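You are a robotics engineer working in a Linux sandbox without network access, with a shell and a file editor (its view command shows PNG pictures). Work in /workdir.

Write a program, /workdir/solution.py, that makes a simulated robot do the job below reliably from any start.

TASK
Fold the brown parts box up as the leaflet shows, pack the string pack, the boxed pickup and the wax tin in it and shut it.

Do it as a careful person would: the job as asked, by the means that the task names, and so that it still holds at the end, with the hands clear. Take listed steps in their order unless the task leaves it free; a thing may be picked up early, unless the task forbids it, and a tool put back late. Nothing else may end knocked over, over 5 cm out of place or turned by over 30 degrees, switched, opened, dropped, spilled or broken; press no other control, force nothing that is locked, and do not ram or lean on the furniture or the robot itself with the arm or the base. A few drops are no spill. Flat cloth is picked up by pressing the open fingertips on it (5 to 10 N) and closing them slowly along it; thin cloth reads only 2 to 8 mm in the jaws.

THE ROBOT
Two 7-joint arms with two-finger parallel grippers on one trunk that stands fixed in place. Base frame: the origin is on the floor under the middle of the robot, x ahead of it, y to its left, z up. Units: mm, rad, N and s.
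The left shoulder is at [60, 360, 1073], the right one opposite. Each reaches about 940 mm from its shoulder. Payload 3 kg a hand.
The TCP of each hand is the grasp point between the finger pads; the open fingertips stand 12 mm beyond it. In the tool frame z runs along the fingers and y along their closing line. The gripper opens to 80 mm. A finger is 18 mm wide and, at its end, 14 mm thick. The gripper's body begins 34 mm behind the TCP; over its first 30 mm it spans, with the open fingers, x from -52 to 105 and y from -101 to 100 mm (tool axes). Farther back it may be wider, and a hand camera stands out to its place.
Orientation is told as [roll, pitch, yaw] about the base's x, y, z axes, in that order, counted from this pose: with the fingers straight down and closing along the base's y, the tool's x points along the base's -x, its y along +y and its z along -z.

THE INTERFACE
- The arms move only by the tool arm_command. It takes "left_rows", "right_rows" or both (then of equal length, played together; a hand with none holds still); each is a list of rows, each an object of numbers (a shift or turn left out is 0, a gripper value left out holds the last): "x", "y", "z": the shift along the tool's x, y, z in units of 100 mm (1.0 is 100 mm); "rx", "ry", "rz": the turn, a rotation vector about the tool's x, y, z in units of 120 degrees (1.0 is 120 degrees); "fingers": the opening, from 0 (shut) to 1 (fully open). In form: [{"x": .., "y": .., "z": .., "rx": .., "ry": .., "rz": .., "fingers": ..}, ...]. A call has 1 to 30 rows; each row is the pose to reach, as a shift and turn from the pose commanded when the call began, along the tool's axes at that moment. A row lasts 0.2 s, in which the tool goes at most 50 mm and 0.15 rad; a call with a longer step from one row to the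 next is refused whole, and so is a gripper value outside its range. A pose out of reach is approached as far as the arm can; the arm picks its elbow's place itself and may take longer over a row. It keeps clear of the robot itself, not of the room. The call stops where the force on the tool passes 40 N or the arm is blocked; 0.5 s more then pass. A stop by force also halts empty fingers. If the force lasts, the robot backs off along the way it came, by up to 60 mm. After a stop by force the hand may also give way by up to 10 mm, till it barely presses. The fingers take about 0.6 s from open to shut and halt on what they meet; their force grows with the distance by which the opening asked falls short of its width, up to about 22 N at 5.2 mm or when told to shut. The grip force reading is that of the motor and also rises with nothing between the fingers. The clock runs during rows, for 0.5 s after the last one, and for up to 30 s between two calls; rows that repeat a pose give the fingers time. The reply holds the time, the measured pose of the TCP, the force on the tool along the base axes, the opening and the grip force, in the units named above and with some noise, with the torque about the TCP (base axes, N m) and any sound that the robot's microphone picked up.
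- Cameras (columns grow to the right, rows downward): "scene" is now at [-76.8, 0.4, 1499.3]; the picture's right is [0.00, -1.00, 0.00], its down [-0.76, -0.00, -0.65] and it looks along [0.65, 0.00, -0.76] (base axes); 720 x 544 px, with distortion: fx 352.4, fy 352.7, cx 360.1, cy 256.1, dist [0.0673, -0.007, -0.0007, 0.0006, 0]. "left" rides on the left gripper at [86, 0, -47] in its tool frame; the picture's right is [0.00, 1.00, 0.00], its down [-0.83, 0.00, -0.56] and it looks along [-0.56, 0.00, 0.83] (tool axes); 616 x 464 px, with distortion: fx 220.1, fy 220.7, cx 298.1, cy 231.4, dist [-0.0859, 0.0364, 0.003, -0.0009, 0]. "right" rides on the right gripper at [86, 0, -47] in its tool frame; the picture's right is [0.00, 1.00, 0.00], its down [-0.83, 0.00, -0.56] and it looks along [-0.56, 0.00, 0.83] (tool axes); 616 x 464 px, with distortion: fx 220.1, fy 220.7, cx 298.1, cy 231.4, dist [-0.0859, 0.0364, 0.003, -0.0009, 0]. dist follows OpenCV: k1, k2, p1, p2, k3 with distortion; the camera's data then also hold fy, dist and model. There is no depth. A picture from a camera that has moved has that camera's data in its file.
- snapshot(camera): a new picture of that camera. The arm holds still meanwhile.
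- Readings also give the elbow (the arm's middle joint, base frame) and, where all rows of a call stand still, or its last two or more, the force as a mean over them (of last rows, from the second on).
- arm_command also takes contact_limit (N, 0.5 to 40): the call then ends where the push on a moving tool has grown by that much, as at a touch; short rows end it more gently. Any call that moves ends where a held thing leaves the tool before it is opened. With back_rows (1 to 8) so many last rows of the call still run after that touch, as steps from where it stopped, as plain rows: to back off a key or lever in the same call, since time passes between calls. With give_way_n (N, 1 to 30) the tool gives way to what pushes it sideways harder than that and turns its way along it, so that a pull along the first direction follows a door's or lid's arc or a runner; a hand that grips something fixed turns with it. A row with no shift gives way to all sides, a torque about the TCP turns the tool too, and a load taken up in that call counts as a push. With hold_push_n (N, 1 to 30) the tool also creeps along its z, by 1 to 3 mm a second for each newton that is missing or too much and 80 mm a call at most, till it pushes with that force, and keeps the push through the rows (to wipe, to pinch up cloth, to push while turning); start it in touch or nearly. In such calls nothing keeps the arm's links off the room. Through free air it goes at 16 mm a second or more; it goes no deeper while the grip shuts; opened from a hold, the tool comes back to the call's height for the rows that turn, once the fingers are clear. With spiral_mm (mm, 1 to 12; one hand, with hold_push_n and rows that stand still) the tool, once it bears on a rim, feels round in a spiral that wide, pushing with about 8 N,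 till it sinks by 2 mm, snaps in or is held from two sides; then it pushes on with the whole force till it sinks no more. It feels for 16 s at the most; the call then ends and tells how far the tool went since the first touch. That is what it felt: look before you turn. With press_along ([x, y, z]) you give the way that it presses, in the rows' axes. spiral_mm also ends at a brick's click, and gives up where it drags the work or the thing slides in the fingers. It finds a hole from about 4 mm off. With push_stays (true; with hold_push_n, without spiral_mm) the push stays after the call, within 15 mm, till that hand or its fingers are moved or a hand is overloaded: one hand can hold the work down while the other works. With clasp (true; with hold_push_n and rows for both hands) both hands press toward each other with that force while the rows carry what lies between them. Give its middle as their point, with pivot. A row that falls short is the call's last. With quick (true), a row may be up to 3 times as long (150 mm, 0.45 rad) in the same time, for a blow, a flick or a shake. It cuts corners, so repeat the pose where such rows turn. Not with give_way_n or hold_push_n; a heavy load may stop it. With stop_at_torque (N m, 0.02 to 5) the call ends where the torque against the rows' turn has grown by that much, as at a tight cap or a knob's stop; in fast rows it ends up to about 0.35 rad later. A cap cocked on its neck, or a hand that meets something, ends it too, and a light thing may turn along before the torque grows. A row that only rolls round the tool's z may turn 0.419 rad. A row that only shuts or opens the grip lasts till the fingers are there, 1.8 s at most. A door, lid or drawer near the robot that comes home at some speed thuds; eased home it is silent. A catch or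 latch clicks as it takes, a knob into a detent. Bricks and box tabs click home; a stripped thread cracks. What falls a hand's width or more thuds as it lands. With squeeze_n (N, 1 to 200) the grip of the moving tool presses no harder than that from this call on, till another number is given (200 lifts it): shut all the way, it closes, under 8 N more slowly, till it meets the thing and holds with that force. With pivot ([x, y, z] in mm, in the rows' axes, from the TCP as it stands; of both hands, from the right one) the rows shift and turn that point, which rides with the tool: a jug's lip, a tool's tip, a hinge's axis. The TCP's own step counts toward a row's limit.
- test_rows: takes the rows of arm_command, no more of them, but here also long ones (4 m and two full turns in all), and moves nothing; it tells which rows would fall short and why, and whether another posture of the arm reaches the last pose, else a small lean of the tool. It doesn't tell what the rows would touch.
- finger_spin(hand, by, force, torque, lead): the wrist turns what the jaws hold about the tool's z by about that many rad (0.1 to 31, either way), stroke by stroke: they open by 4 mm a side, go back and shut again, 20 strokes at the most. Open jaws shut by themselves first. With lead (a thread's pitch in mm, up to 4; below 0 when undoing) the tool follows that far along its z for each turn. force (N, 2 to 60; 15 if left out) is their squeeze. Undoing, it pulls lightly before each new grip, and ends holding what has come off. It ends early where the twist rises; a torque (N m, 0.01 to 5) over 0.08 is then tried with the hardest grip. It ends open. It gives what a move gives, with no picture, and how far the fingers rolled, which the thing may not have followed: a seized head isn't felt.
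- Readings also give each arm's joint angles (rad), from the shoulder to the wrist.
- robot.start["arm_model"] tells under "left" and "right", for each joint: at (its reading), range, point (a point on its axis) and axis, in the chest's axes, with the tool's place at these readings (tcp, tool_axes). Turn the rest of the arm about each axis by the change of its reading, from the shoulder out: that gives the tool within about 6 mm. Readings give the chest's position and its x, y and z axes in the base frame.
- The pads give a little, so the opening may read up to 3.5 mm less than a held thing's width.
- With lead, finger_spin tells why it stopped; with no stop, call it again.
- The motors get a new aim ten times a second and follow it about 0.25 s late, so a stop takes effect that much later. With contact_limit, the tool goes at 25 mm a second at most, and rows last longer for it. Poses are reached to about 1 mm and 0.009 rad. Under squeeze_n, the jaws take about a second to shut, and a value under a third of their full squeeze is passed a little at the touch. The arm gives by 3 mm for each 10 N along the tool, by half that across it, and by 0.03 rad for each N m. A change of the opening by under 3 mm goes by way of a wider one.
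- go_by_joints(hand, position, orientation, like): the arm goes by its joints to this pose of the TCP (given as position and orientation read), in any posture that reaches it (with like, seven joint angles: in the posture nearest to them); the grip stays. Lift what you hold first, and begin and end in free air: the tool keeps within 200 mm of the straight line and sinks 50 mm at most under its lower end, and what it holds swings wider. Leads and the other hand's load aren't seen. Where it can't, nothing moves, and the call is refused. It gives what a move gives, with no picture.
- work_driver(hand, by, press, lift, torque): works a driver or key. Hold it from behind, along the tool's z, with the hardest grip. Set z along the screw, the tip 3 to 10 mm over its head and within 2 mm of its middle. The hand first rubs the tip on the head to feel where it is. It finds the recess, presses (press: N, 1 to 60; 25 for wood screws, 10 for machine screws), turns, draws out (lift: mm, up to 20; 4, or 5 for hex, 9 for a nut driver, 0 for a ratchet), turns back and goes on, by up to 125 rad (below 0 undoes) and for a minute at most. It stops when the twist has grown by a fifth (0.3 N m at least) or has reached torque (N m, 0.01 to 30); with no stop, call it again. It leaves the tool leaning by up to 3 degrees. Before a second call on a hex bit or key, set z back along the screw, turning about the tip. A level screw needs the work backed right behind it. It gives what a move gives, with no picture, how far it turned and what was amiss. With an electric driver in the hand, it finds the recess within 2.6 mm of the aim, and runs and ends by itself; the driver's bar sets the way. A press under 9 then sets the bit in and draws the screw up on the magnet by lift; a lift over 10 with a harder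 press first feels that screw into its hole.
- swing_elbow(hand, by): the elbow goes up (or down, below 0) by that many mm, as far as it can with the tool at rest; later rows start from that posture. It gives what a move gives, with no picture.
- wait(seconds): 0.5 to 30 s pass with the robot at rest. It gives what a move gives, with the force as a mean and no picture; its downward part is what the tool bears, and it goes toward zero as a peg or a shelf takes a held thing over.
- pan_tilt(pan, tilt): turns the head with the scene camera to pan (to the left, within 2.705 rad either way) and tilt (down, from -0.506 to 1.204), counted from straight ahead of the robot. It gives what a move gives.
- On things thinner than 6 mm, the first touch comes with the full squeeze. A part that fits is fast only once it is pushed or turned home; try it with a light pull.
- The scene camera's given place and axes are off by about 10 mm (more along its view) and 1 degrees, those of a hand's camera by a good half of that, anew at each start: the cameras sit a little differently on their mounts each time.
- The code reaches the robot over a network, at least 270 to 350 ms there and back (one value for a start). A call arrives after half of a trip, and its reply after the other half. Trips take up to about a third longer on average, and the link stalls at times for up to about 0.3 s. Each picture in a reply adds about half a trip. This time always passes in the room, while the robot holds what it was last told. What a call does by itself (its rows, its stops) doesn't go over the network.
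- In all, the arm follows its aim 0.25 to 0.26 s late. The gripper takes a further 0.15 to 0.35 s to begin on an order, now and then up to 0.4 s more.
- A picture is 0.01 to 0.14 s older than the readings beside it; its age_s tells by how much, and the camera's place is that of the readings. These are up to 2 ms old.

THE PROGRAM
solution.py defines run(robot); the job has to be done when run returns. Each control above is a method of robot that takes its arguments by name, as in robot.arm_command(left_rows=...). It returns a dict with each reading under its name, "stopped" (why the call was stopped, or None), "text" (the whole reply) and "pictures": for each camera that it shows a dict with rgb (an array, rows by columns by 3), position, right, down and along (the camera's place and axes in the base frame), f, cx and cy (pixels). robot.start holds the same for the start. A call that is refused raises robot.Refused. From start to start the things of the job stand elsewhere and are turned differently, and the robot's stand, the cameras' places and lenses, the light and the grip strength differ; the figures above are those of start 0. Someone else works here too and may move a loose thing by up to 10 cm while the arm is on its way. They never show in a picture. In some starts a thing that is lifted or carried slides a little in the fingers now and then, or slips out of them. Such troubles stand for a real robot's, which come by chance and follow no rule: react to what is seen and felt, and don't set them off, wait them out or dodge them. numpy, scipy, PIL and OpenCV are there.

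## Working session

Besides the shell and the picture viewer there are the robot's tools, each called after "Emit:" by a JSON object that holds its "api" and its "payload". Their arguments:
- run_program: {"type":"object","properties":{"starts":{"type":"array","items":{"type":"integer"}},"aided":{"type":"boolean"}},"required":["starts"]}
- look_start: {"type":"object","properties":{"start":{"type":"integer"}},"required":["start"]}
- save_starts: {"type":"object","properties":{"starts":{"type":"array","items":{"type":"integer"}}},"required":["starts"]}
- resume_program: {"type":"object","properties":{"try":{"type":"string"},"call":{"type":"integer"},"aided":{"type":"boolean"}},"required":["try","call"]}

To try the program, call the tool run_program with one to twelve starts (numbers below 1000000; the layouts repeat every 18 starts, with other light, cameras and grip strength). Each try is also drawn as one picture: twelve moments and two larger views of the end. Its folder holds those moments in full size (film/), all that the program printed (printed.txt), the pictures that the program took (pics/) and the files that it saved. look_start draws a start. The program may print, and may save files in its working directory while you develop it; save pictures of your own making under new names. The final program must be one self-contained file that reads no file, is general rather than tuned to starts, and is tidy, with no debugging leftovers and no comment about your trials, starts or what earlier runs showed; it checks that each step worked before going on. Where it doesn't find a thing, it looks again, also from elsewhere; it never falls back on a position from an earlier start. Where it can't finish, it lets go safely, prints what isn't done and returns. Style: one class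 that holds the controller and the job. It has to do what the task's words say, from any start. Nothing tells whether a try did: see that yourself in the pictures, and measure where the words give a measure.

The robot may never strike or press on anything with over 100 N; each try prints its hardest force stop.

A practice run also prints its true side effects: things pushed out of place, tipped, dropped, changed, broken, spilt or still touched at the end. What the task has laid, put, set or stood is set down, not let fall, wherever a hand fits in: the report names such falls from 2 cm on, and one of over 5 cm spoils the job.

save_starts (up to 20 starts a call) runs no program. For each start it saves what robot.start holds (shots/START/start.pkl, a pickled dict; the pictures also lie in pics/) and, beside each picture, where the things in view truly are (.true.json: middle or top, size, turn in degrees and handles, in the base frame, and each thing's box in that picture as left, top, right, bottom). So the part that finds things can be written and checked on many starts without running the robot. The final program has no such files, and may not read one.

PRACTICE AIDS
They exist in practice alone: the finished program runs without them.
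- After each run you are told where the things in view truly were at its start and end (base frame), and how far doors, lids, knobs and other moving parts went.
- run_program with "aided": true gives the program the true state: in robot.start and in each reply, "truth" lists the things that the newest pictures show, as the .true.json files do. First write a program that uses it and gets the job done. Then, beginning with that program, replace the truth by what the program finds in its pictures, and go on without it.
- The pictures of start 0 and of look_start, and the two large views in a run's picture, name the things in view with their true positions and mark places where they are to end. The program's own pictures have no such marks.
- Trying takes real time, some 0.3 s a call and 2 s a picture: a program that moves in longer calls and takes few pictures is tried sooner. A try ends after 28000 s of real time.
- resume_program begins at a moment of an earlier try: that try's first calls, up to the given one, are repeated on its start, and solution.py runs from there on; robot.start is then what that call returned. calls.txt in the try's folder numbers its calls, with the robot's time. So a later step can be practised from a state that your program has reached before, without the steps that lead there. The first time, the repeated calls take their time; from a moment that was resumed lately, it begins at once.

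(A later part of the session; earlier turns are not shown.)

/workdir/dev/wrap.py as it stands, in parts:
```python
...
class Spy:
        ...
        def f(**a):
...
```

View /workdir/runs/067_start1007/film.png

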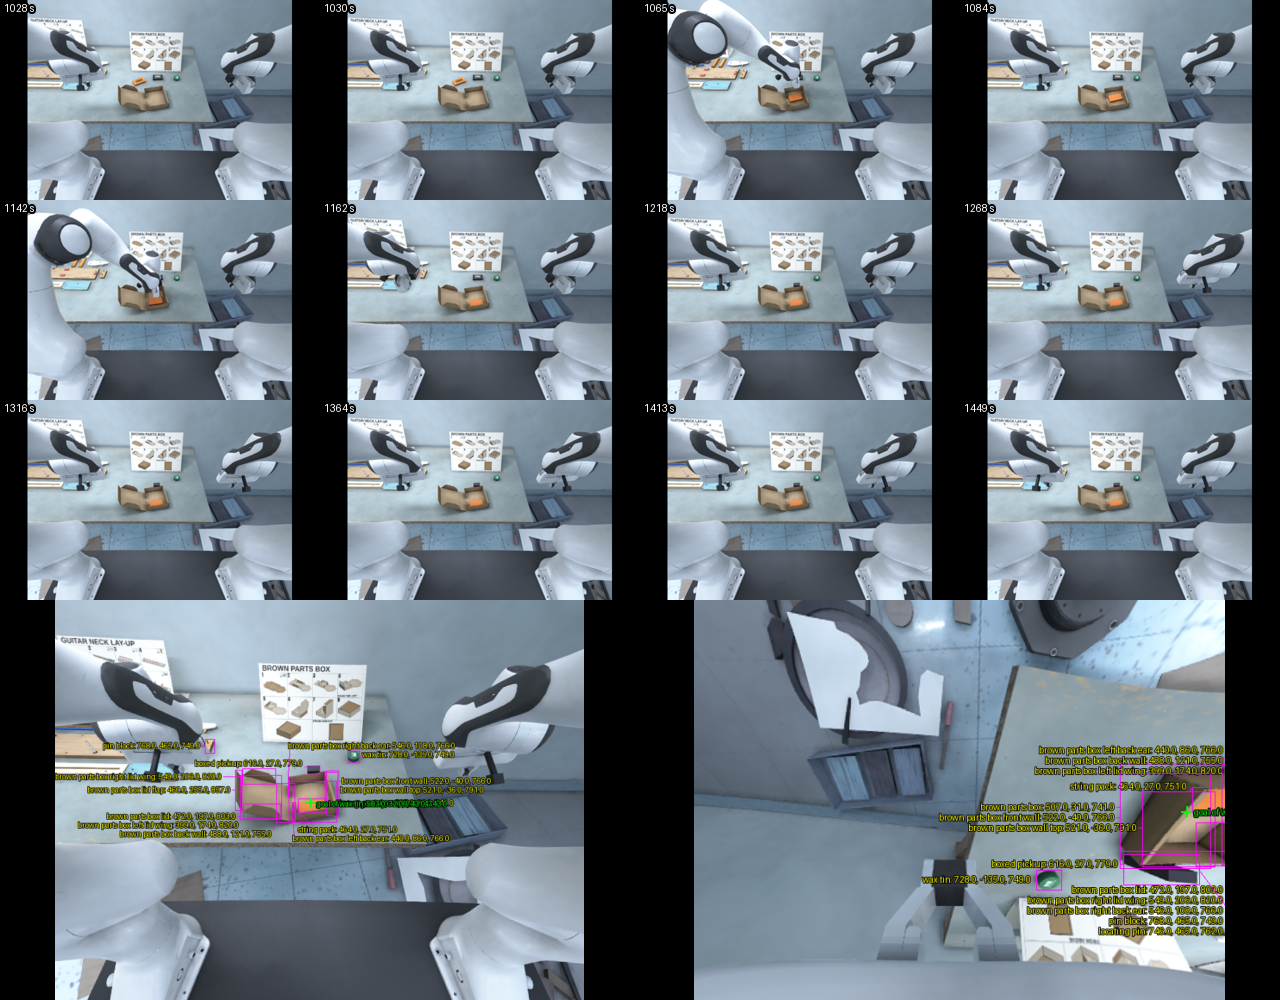

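```bash
cd /workdir; cat src/p2_vision.py; ls runs/067_start1007/pics | head -40
```

```text
    # ---------------------------------------------------------------- seeing

    def solids(self, thing, state):
        """Corners (base frame) of the convex solids that make up the box or an item."""
        origin, axes = self.frame(thing, state)
        if thing in ITEMS:
            length, width, height = state[thing, 'size']
            ring = [(-1, -1), (1, -1), (1, 1), (-1, 1)]
            if length == width:
                ring = [(cos(a), sin(a)) for a in range(0, 360, 20)]
            return [vec(*[(a * length / 2, b * width / 2, z) for a, b in ring for z in (0, height)]) @ axes.T + origin]
        angles = {**state, 'floor': -tray_tilt(state)}
        placed, solids = {'table': (origin, axes)}, []
        for name, (parent, way, crease, outline) in PANELS.items():
            origin, axes = placed[parent]
            hinge = way * crease + UP * CARD / 2
            fold = turn(vec(way[1], -way[0], 0) * angles[name])
            placed[name] = origin, axes = origin + axes @ (hinge - fold @ hinge), axes @ fold
            solids.append(vec(*[(u, v, z) for u, v in outline for z in (0, CARD)]) @ axes.T + origin)
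        return solids

    def camera(self, view, state):
        """Place and axes of a picture's camera, corrected for how it sits on its mount."""
        error = vec(*[state[view['camera'], i] for i in range(6)])
        axes = np.transpose([view['right'], view['down'], view['along']])
        return view['position'] + axes @ error[:3], axes @ turn(error[3:])

    def on_table(self, eye, points, state):
        """Where the lines of sight through points meet the table's plane."""
        rays = points - eye
        return eye + rays * (state['table'] - eye[2]) / np.minimum(rays[..., 2:], -1e-3)

    def pixels(self, view, points):
        eye, axes = self.camera(view, self.state)
        rays = (points - eye) @ axes
        x, y = (rays[..., i] / np.maximum(rays[..., 2], 1e-3) for i in (0, 1))
        k1, k2, p1, p2, k3 = view.get('dist', np.zeros(5))
        r2 = np.minimum(x * x + y * y, 4)
        radial = 1 + r2 * (k1 + r2 * (k2 + r2 * k3))
        column = view['cx'] + view['f'] * (x * radial + 2 * p1 * x * y + p2 * (r2 + 2 * x * x))
        row = view['cy'] + view.get('fy', view['f']) * (y * radial + p1 * (r2 + 2 * y * y) + 2 * p2 * x * y)
        return np.where(r2[..., None] < 4, np.stack([column, row], -1), -99).astype(np.float32)

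    def sample(self, view, image, points):
        """Values of an image at a 2D array of base-frame points; NaN outside the picture."""
        return cv2.remap(image.astype(np.float32), self.pixels(view, points), None, cv2.INTER_LINEAR,
                         borderValue=(np.nan,) * 4)

    def grid(self, middle, reach):
        steps = np.arange(-reach, reach + 1, CELL)
        x, y = np.meshgrid(middle[0] + steps, middle[1] + steps)
        return np.stack([x, y, np.full_like(x, self.state['table'])], -1)

    def picture(self, camera):
        view = dict(self.robot.snapshot(camera=camera)['pictures'][camera], camera=camera)
        view['hands'] = self.hand_poses()
        red, green, blue = np.moveaxis(np.log(view['rgb'].astype(np.float32) + 6), -1, 0)
        view['colour'] = np.stack([red - green, green - blue, (red + green + blue) / 3], -1)
        if camera not in self.bench_colour:
            middle = self.frame()[0] if camera in HANDS else vec(620, 100)
            seen = self.sample(view, view['colour'], self.grid(middle, 330)[::3, ::3]).reshape(-1, 3)
            seen = seen[np.isfinite(seen[:, 0])]
            hue = seen[:, 0] + seen[:, 1]
            colour = np.median(seen[hue < np.percentile(hue, 93) - 0.25], 0)
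            self.bench_colour[camera] = np.median(seen[np.abs(seen - colour)[:, :2].max(1) < 0.06], 0) * [1, 1, 0]
        view['colour'] -= self.bench_colour[camera]
        return view

    def likeness(self, view, thing):
        """How much each pixel has the colour of a thing, from 0 to 1."""
        if thing not in view:
            red, yellow, light = np.moveaxis(view['colour'], -1, 0)
            if thing == 'box':
                value = np.minimum((red + yellow - 0.21) / 0.2, (0.42 - red) / 0.1)
                value = np.minimum(value, (red + 0.02) / 0.1)
            elif thing == 'string pack':
                value = (red - np.interp(light, (4.5, 4.9), (0.42, 0.31))) / 0.12
            elif thing == 'wax tin':
                value = (-red - 0.22) / 0.2
            elif view['camera'] in HANDS:
                # Close up, the pickup's glossy black may flare, but it keeps a purplish tinge.
                purple, darkness = cv2.GaussianBlur(red - yellow, (0, 0), 1.3), np.percentile(light, 60) - light
                value = (purple - np.interp(darkness, (-0.1, 0.5), (0.075, 0.04))) / 0.06
                value = np.minimum(value, (0.25 - np.abs(red + yellow)) / 0.15)
            else:
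                around = cv2.morphologyEx(cv2.medianBlur(light.copy(), 5), cv2.MORPH_OPEN, np.ones((6, 6)))
                around = cv2.morphologyEx(around, cv2.MORPH_CLOSE, np.ones((61, 61)))
                value = np.minimum((around - light - 0.6) / 0.4, (0.22 - np.abs(red + yellow)) / 0.2)
                value = np.minimum(value, (red + 0.2) / 0.1)
            view[thing] = np.clip(value + 0.5, 0, 1)
        return view[thing]

    def cover(self, thing, view, state, grid):
        """The cells of a table map that a thing hides from a camera."""
        eye = self.camera(view, state)[0]
        mask = np.zeros(grid.shape[:2], np.uint8)
        for solid in self.solids(thing, state):
            cells = (self.on_table(eye, solid, state) - grid[0, 0])[:, :2] / CELL
            cv2.fillConvexPoly(mask, cv2.convexHull((16 * cells.clip(-999, 999)).astype(np.int32)), 1, shift=4)
        return mask

    def evidence(self, thing, view, grid):
        """A table map from 1 for a thing's colour to -1 for any other, with an item's lettering filled in."""
        evidence = np.nan_to_num(2 * self.sample(view, self.likeness(view, thing), grid) - 1)
        if thing in ITEMS:
            hidden = self.hidden(view, grid.reshape(-1, 3)).reshape(evidence.shape)
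            evidence[hidden] = -1
            evidence = cv2.morphologyEx(cv2.GaussianBlur(evidence, (3, 3), 0.7), cv2.MORPH_CLOSE,
                                        cv2.getStructuringElement(cv2.MORPH_ELLIPSE, (17, 17)))
            evidence[hidden] = 0
        return evidence

    def search(self, thing, view, middle, reach, yaws):
        """Puts a thing where its colour fills its outline best, within reach of a base-frame point."""
        size = 400 if thing == 'box' else 90
        grid, patch = self.grid(middle, reach + size), self.grid(middle, size)
        evidence = self.evidence(thing, view, grid)
        best = (-np.inf,)
        for yaw in yaws:
            place = {(thing, 'x'): middle[0], (thing, 'y'): middle[1], (thing, 'yaw'): yaw}
            inside = self.cover(thing, view, {**self.state, **place}, patch)
            rim = cv2.dilate(inside, np.ones((11, 11), np.uint8)) - inside
            template = (inside / inside.sum() - rim / rim.sum()).astype(np.float32)
            _, score, _, cell = cv2.minMaxLoc(cv2.matchTemplate(evidence, template, cv2.TM_CCORR))
            best = max(best, (score / 2, *(middle[:2] + CELL * vec(*cell) - reach), yaw))
        self.state.update(zip([(thing, 'x'), (thing, 'y'), (thing, 'yaw')], best[1:]))
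        return best[0]

    def scan(self, view, panels):
        """Tries each named crease through its range, so that a fold that failed is noticed."""
        grid = self.grid(self.frame()[0], 400)
        evidence = self.evidence('box', view, grid)
        for panel in panels:
            expected = self.state[panel]
            angles = np.r_[expected, np.arange(0, 120, 6)]
            scores = [(evidence * self.cover('box', view, {**self.state, panel: a}, grid)).sum() for a in angles]
            self.state[panel] = angles[np.argmax(scores - 0.8 * np.abs(angles - expected))]

    def hidden(self, view, points):
        """Which base-frame points lie behind a hand in a picture."""
        eye = self.camera(view, self.state)[0]
        samples = eye + (points - eye)[:, None] * np.linspace(0.2, 1, 40)[:, None] ** 2
        blocked = np.zeros(len(points), bool)
        for position, axes, opening in view['hands']:
            x, y, z = np.moveaxis((samples - position) @ axes, -1, 0)
            x, outside, back = np.abs(x), np.abs(y) - opening / 2, TIP - z
            fingers = (x < 15) & (outside > -4) & (outside < 18 + 0.35 * back) & (back > -4) & (back < 50)
            body = (x < 38) & (np.abs(y) < 105) & (back > 42) & (back < 250)
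            blocked |= (fingers | body).any(1)
        return blocked

    def edges(self, thing, view, span):
        """Pairs points on a thing's expected outline with where its colour ends, up to span pixels away."""
        eye, axes = self.camera(view, self.state)
        solids = self.solids(thing, self.state)
        corners = np.concatenate(solids)
        flat = self.on_table(eye, corners, self.state)
        ends, parts, hulls, first = [], [], [], 0
        for solid in solids:
            shadow = flat[first:first + len(solid), :2].astype(np.float32)
            hull = first + cv2.convexHull(shadow, returnPoints=False)[:, 0]
            hulls.append(np.c_[hull, np.roll(hull, -1)])
            first += len(solid)
            for pair in hulls[-1]:
                count = int(min(np.linalg.norm(flat[pair[0]] - flat[pair[1]]) / 4, 60))
                ends += [pair] * count
                parts += list((np.arange(count) + 0.5) / max(count, 1))

        def outward(pairs):
            normal = np.cross(flat[pairs[:, 1]] - flat[pairs[:, 0]], UP)
            return normal / np.maximum(np.linalg.norm(normal, axis=1, keepdims=True), 1e-9)

        ends, parts = np.array(ends), np.array(parts)[:, None]
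        points, normals = flat[ends[:, 0]] * (1 - parts) + flat[ends[:, 1]] * parts, outward(ends)
        at, beside, onward = (self.pixels(view, points + d) for d in (0, normals, np.cross(UP, normals)))
        (ax, ay), (bx, by) = (beside - at).T, (onward - at).T
        scale = np.maximum(np.abs(ax * by - ay * bx) / np.maximum(np.hypot(bx, by), 1e-6), 0.05)
        keep = ~self.hidden(view, corners[ends[:, 0]] * (1 - parts) + corners[ends[:, 1]] * parts)
        for gap in (0.2, 1.5, 3):
            probes = points + normals * gap / scale[:, None]
            for hull in hulls:
                keep &= (((probes[:, None] - flat[hull[:, 0]]) * outward(hull)).sum(-1) > 0).any(1)
        offsets = np.arange(-span - 2.75, span + 3, 0.5)
        lines = points[:, None] + (normals / scale[:, None])[:, None] * offsets[:, None]
        profile = self.sample(view, self.likeness(view, thing), lines)
        keep &= np.isfinite(profile).all(1)
        sums = np.lib.stride_tricks.sliding_window_view(np.nan_to_num(profile), 6, axis=1).sum(-1)
        within, beyond = sums[:, :-6], sums[:, 6:]
        middles = offsets[6:-5] - 0.25
        pick = np.arange(len(points)), np.argmax(within - beyond - 0.05 * np.abs(middles), 1)
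        found = keep & ((within - beyond)[pick] > 3.5)
        offset = middles[pick[1]] + ((within + beyond)[pick] - 6) / 2
        rays = (points + normals * (offset / scale)[:, None] - eye) @ axes
        return dict(view=view, ends=ends[found], parts=parts[found], rays=rays[found],
                    normals=(normals * scale[:, None])[found], expected=keep.sum())

    def misfit(self, thing, matches, state):
        """Distances in pixels between matched outline points and the edges that were seen."""
        corners = np.concatenate(self.solids(thing, state))
        errors = []
        for match in matches:
            eye, axes = self.camera(match['view'], state)
            ends = self.on_table(eye, corners, state)[match['ends']]
            model = ends[:, 0] * (1 - match['parts']) + ends[:, 1] * match['parts']
            seen = self.on_table(eye, eye + match['rays'] @ axes.T, state)
            errors.append(((seen - model) * match['normals']).sum(1) - state['edge bias'])
        return np.concatenate(errors)

    def fit(self, thing, views, freedom, spans=(9, 6, 4, 3)):
        """Adjusts a thing's place, and the values in {key: spread}, till its outline lies on the edges seen.

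        Returns the share of the outline that was found in its place.
        """
        freedom = {(thing, 'x'): 15, (thing, 'y'): 15, (thing, 'yaw'): 6, 'edge bias': 0.3, **freedom}
        keys, spread = list(freedom), vec(*freedom.values())
        self.state['edge bias'] = 0.0
        prior, change = vec(*[self.state[key] for key in keys]), np.zeros(len(keys))
        for span in spans:
            matches = [self.edges(thing, view, span) for view in views]
            error = self.misfit(thing, matches, self.state)
            if len(error) < 10:
                return 0.0
            slopes = np.transpose([self.misfit(thing, matches, {**self.state, key: self.state[key] + size / 100})
                                   - error for key, size in freedom.items()]) * 100
            for tolerance in (span / 2, span / 3, span / 5):
                weight = 0.5 / (1 + (error / tolerance) ** 2) ** 2
                step = -np.linalg.solve((slopes.T * weight) @ slopes + np.eye(len(keys)),
                                        (slopes.T * weight) @ error + change)
                change, error = change + step, error + slopes @ step
            self.state.update(zip(keys, prior + spread * change))
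        return (np.abs(error) < 1.5).sum() / sum(match['expected'] for match in matches)

    def look(self, hand, expected=None):
        """Finds the box anew with a hand's camera and measures the creases in {panel: expected angle}."""
        view = self.picture(hand)
        before = {**self.state, **(expected or {})}
        results = []
        for moved in (False, True):
            self.state = dict(before)
            if moved:
                self.search('box', view, self.frame()[0], 150, before['box', 'yaw'] + np.arange(-48, 49, 3))
            self.scan(view, expected or ())
            freedom = {panel: 2 for panel in PANELS if self.state[panel] > 5}
            results.append((self.fit('box', [view], {**freedom, **dict.fromkeys(expected or (), 8)}), self.state))
            if results[-1][0] > 0.65:
                break
        share, self.state = max(results, key=lambda result: result[0])
        if share < 0.4:
            self.state = before
            raise RuntimeError('the box is not seen where it should be')
        return view

    def inspect_box(self):
        """Measures every crease from high above."""
        self.hover('left', (-60, 50), (0, 0, 0), 320, grip=80)
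        if self.state['back wall'] < 60:
            creases = [panel for panel in PANELS if not panel.endswith(('floor', 'tab'))]
            self.look('left', {key: self.state[key] for key in ('rocked', *creases)})
        self.park('left')

    def find_blank(self):
        for pan in (0, 0.4, -0.4):
            self.reply = self.robot.pan_tilt(pan=pan, tilt=0.86)
            self.reply = self.robot.wait(seconds=0.5)
            view = self.picture('scene')
            self.search('box', view, vec(560, 0), 450, np.arange(-180, 180, 4))
            if self.fit('box', [view], {}) > 0.4:
                return view
        raise RuntimeError('the flat blank is not in sight')

    def learn_bench_colour(self, views):
        """Corrects each camera's colour of the table by what it shows right around the box."""
        grid, around = self.grid(self.frame()[0], 400), {}
        for view in views:
            distance = CELL * cv2.distanceTransform(1 - self.cover('box', view, self.state, grid), cv2.DIST_L2, 3)
            seen = self.sample(view, view['colour'], grid)[(distance > 15) & (distance < 50)]
            around.setdefault(view['camera'], []).extend(seen)
        errors = {camera: np.nanmedian(seen, 0) * [1, 1, 0] for camera, seen in around.items()}
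        for camera, error in errors.items():
            self.bench_colour[camera] += error
        for view in views:
            view['colour'] -= errors[view['camera']]
            view.pop('box', None)

    def view_from(self, hand, spot, height, yaw=0, lean=0):
        """A picture from above a base-frame spot, or from as near to it as the arm gets."""
        tool = tool_axes((yaw, lean * cos(yaw), lean * sin(yaw)))
        shoulder = vec(*self.arms[hand]['point'][0][:2], self.state['table'] + height)
        spot = vec(*spot[:2], shoulder[2])
        for _ in range(15):
            if self.inverse(hand, spot, tool)[1]:
                break
            spot += 0.04 * (shoulder - spot) * np.sign(np.linalg.norm(spot - shoulder) - 500)
        self.hover(hand, self.to_box(spot), attitude_of(self.frame()[1].T @ tool, hand), height, grip=80)
        return self.picture(hand)

    def survey(self):
        """Finds the flat blank, and from it the table's height and how the cameras sit on their mounts."""
        for hand in HANDS:
            self.park(hand, 0, grip=80)
        self.find_blank()
        views = []
        for hand, side in HANDS.items():
            for offset, height, yaw, lean in (((20, 60 * side), 280, 0, 22), ((0, 50 * side), 170, -85 * side, 0),
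                                              ((0, 0), 110, -150 * side, 0), ((-30, 0), 80, 0, 0)):
                origin, axes = self.frame()
                views.append(self.view_from(hand, origin + axes @ (50 * ALONG) + vec(*offset, 0), height, yaw, lean))
                if lean:
                    self.search('box', views[-1], origin, 150, self.state['box', 'yaw'] + np.arange(-48, 49, 2))
            if hand == 'left':
                self.move(hand, (vec(0, 30, 25), (0, -6, 0)))
                self.state['table'] += (self.touch(hand, -20) + corner((0, -6, 0), -UP))[2] - CARD
                self.let_go(hand)
            self.park(hand, 0)
        mounts = {(hand, i): spread for hand in HANDS for i, spread in enumerate((5, 5, 12, 0.7, 0.7, 0.7))}
        self.fit('box', views, mounts, spans=(18, 14, 10, 6))
        self.learn_bench_colour(views)
        self.fit('box', views, mounts, spans=(10, 6, 4, 3))
        shares = [self.fit('box', [view], FIXED, spans=(3,)) for view in views]
        self.log(f'survey {np.round(shares, 2).tolist()} {self.state["table"]:.2f}')  #DEV
        if min(shares) < 0.45:
            self.state.update(dict.fromkeys(mounts, 0.0))
            self.bench_colour.clear()
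            raise RuntimeError('the pictures of the blank do not agree')
        head = {('scene', i): spread for i, spread in enumerate((10, 10, 25, 1, 1, 1))}
        views = [self.picture('scene')]
        self.learn_bench_colour(views)
        self.fit('box', views, {**FIXED, **head}, spans=(16, 12, 8, 5, 3))
        self.look_over_table()

542_scene.json
542_scene.png
547_left.json
547_left.png
549_left.json
549_left.png
558_scene.json
558_scene.png
565_left.json
565_left.png
569_scene.json
569_scene.png
572_right.json
572_right.png
580_left.json
580_left.png
582_left.json
582_left.png
589_left.json
589_left.png
606_left.json
606_left.png
611_scene.json
611_scene.png
616_left.json
616_left.png
618_left.json
618_left.png
627_scene.json
627_scene.png
635_left.json
635_left.png
639_scene.json
639_scene.png
642_left.json
642_left.png
648_right.json
648_right.png
655_right.json
655_right.png
```

```bash
cd /workdir; for r in 052 056 057 061 062 064; do for d in runs/${r}_*; do n=$(grep -c -E "slipped|no longer|not between" $d/printed.txt); [ $n -gt 0 ] && echo $d $(grep -E "slipped|no longer|not between" $d/printed.txt | sed 's/.*: //' | tr '\n' ';' | cut -c1-200); done; done; ls -d runs/05[267]* runs/06[124]* | wc -l; cat dev/off.py; cat dev/sub.py
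```

```text
runs/052_start16 the wax tin is not between the fingers;
runs/056_start29 the boxed pickup is not between the fingers;
runs/057_start40 the wax tin is not between the fingers;
runs/062_start1004 the string pack is not between the fingers;
runs/062_start1007 the boxed pickup is no longer there;
runs/064_start1004 the wax tin is not between the fingers;
runs/064_start29 the wax tin is not between the fingers;
52
import glob,pickle,sys,os
from PIL import Image
W='/workdir/'
exec(''.join(open(f).read() for f in sorted(glob.glob(W+'src/p*.py'))))
np.set_printoptions(precision=1,suppress=True,linewidth=200)
class Fake:
    start=pickle.load(open(W+'shots/0/start.pkl','rb'))
    def snapshot(s,camera): return {'pictures':{camera:s.pic}}
def new():
    c=BoxPacker(Fake()); c.log=c.mark=lambda *a,**k:None; return c
def load(c,f,state=False):
    d=pickle.load(open(f,'rb')); d['pic']['rgb']=cv2.imdecode(d['pic']['rgb'],1); c.robot.pic=d['pic']
    if state: c.state=dict(d['state']); c.bench_colour=dict(d['bench'])
    c.reply=d.get('reply',c.reply)
    v=c.picture(d['camera']); v['truth']=d['truth']; v['file']=f; return v
def draw(c,v,thing='box',z=2,edges=True):
    im=cv2.resize(v['rgb'],None,fx=z,fy=z,interpolation=cv2.INTER_CUBIC)
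    P=lambda p:((c.pixels(v,p)+.5)*z-.5)
    for s in c.solids(thing,c.state):
        r=s[1::2]; pts=np.concatenate([np.linspace(a,b,6) for a,b in zip(r,np.roll(r,-1,0))])
        cv2.polylines(im,[(P(pts)*16).astype(np.int32)],True,(0,255,255),1,cv2.LINE_AA,4)
    if edges:
        m=c.edges(thing,v,4); eye,ax=c.camera(v,c.state)
        for p in P(eye+m['rays']@ax.T): cv2.circle(im,tuple((p*16).astype(int)),16,(255,0,0),-1,cv2.LINE_AA,4)
    return im
def save(ims,n=3,f='/tmp/m.png'):
    ims=[cv2.resize(i,ims[0].shape[1::-1]) for i in ims]
    while len(ims)%n: ims.append(0*ims[0])
    Image.fromarray(np.vstack([np.hstack(ims[i:i+n]) for i in range(0,len(ims),n)])).save(f)
def sub(f,*pairs):
    p='/workdir/'+f if '/' in f else __import__('glob').glob(f'/workdir/src/{f}*')[0]; s=open(p).read()
    for a,b in zip(pairs[::2],pairs[1::2]):
        assert s.count(a)==1,(s.count(a),a); s=s.replace(a,b)
    open(p,'w').write(s)
def method(f,text):
    """replace whole methods by name"""
    import re
    p=__import__('glob').glob(f'/workdir/src/{f}*')[0]; s=open(p).read(); text=text.strip('\n')+'\n'
    name=re.search(r'def (\w+)',text).group(1)
    m=re.search(r'^    def '+name+r'\(.*?\n(?=\n    def |\n    # -----|\n?\Z)',s,re.S|re.M); assert m,name
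    open(p,'w').write(s[:m.start()]+text+s[m.end():])
```

```bash
cd /workdir; cat > /tmp/m.py <<'E'
import cv2,numpy as np,glob
d='/workdir/runs/067_start1007/pics/'
fs=sorted(glob.glob(d+'*.png'),key=lambda f:int(f.split('/')[-1].split('_')[0]))
print([f.split('/')[-1] for f in fs])
ims=[cv2.imread(d+n) for n in ('639_scene.png','642_left.png','648_right.png')]
ims[0]=cv2.resize(ims[0][150:330,230:470],(616,464))
cv2.imwrite('/tmp/m.png',np.hstack(ims))
E
python3 /tmp/m.py
```

```text
['542_scene.png', '547_left.png', '549_left.png', '558_scene.png', '565_left.png', '569_scene.png', '572_right.png', '580_left.png', '582_left.png', '589_left.png', '606_left.png', '611_scene.png', '616_left.png', '618_left.png', '627_scene.png', '635_left.png', '639_scene.png', '642_left.png', '648_right.png', '655_right.png', '662_left.png', '666_scene.png', '669_left.png', '674_right.png', '681_right.png', '688_left.png', '692_scene.png', '695_left.png', '700_right.png', '707_right.png', '714_left.png', '718_scene.png', '721_left.png', '726_right.png', '733_right.png', '740_left.png', '744_scene.png', '747_left.png', '752_right.png', '759_right.png']
```

View /tmp/m.png

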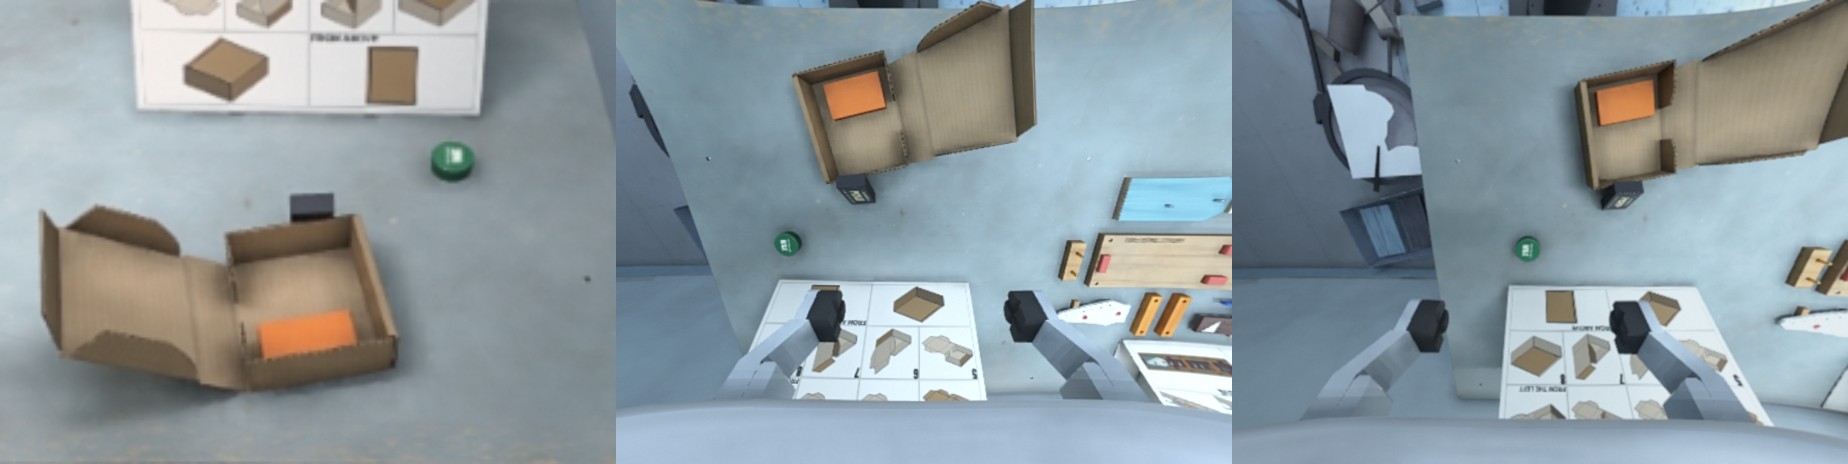

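```bash
cd /workdir; for d in 052_start16 056_start29 057_start40 062_start1004 064_start1004 064_start29; do echo "--- $d"; grep -B4 -A4 "TROUBLE.*not between" runs/$d/log.txt | sed -E 's/box\[.*//; s/ +/ /g' | cut -c1-170; done
```

```text
--- 052_start16
#557 spot wax tin 0.85 0.62 true[232 -134 -1] err[-1.6 -0.2 -0.6] 
#561 gripped 48.2 [189.2 -15.8 -2.2] R[234 -133 7] F[0 0 -0] g48 
#561 nearer [ 150. -190. 6.] 
 !#562 stopped in row 8 (right hand): the held thing left the tool; the commanded pose is now the measured one
TROUBLE RuntimeError('the wax tin is not between the fingers') ['pack_wax_tin:1233', 'pack:1218', 'fetch:1203', 'bring_nearer:1123', 'carry:1096', 'check_held:1092']
#563 at L[-91 377 197] F[0 -0 0] g0 R[150 -190 41] F[0 0 -1] g0 
#570 look l q=1.00 F:89/89 T:88/90 I:92/89 B:31/35 Lid:3/-1 Fl:49/50 Ns:89/89 NFe:90/0 NBe:92/92 Nw:92/91 Fs:90/89 FFe:90/0 FBe:96/90 Fw:91/91 
#573 spot wax tin 0.82 0.93 true[198 -176 -1] err[-1.2 -2.0 -0.6] 
#573 grip wax tin right [ 199.1 -173.8 6. ] [-42.4 -1.4 -1.6] True 
--- 056_start29
#520 spot boxed pickup 0.78 0.89 true[223 -112 -1] err[-0.0 -0.5 -0.7] y-0 
#522 spot boxed pickup 0.76 0.62 true[223 -112 -1] err[-0.8 -0.4 -0.7] y-1 
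#526 gripped 45.6 [-37.7 -0.6 -0.8] R[224 -112 5] F[-0 -0 1] g46 
 !#527 stopped in row 9 (right hand): the held thing left the tool; the commanded pose is now the measured one
TROUBLE RuntimeError('the boxed pickup is not between the fingers') ['pack_boxed_pickup:1230', 'pack:1218', 'fetch:1201', 'put_in:1135', 'carry:1096', 'check_held:1092']
#528 at L[62 368 200] F[0 1 -0] g0 R[31 12 78] F[1 -0 0] g0 
#535 look l q=1.00 F:90/89 T:88/91 I:92/88 B:32/35 Lid:2/-1 Fl:49/50 Ns:90/89 NFe:90/0 NBe:92/91 Nw:91/91 Fs:90/89 FFe:90/0 FBe:90/90 Fw:92/92 
#539 spot boxed pickup 0.73 0.81 true[225 -109 -1] err[-0.3 0.9 -0.7] y-0 
#539 grip boxed pickup right [ 225.3 -109.7 6. ] [-40.8 -0.9 -1. ] True 
--- 057_start40
--- 062_start1004
--- 064_start1004
#553 spot wax tin 0.87 0.74 true[194 -33 -0] err[-0.2 0.2 -0.5] 
#557 gripped 48.5 [-30.6 0. 0. ] L[194 -34 5] F[0 -0 -1] g48 
 !#558 stopped in row 13 (left hand): the held thing left the tool; the commanded pose is now the measured one
#559 carried [33, 33, 33, 33, 69, 69, 69, 69, 69, 69, 69] L[30 -22 67] F[1 0 -1] g0 
TROUBLE RuntimeError('the wax tin is not between the fingers') ['pack_wax_tin:1392', 'pack:1375', 'fetch:1351', 'put_in:1287', 'carry:1238', 'check_held:1219']
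#559 at L[30 -22 67] F[1 0 -1] g0 R[-190 -399 194] F[0 -0 -0] g0 
#566 look l q=1.00 rocked:0/0 F:89/89 T:89/90 I:92/89 B:32/34 Lid:1/-1 Fl:49/51 Ns:89/89 NFe:90/0 NBe:92/92 Nw:92/92 Fs:90/89 FFe:90/0 FBe:92/91 Fw:92/92 
#570 spot wax tin 0.38 0.45 true[126 -18 -0] err[1.8 2.0 -0.5] 
#570 grip wax tin left [124.5 -20.2 9. ] [-30.9 0. 0. ] True 
--- 064_start29
#569 spot wax tin 0.85 0.51 true[154 -271 -0] err[-2.4 -0.6 -0.4] 
#573 gripped 48.7 [8.5 0. 0. ] R[157 -270 5] F[1 -0 1] g49 
 !#574 stopped in row 14 (right hand): the held thing left the tool; the commanded pose is now the measured one
#575 carried [33, 33, 33, 33, 33, 33, 33, 33, 33, 33, 69, 69, 69, 69, 69, 69, 69] R[28 -21 69] F[0 -1 0] g0 
TROUBLE RuntimeError('the wax tin is not between the fingers') ['pack_wax_tin:1392', 'pack:1375', 'fetch:1351', 'put_in:1287', 'carry:1238', 'check_held:1219']
#575 at L[57 374 200] F[-0 0 0] g0 R[28 -21 69] F[0 -1 0] g0 
#583 look l q=0.99 rocked:0/0 F:90/89 T:89/90 I:92/89 B:32/34 Lid:2/-1 Fl:50/52 Ns:89/89 NFe:90/0 NBe:93/91 Nw:92/92 Fs:91/89 FFe:90/0 FBe:96/88 Fw:91/91 
#587 spot wax tin 0.83 1.00 true[114 -170 -0] err[-1.5 0.4 -0.4] 
#587 grip wax tin right [ 115.6 -170.2 6. ] [-11.7 0. 0. ] True grep: runs/057_start40/log.txt: No such file or directory
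grep: runs/062_start1004/log.txt: No such file or directory
```

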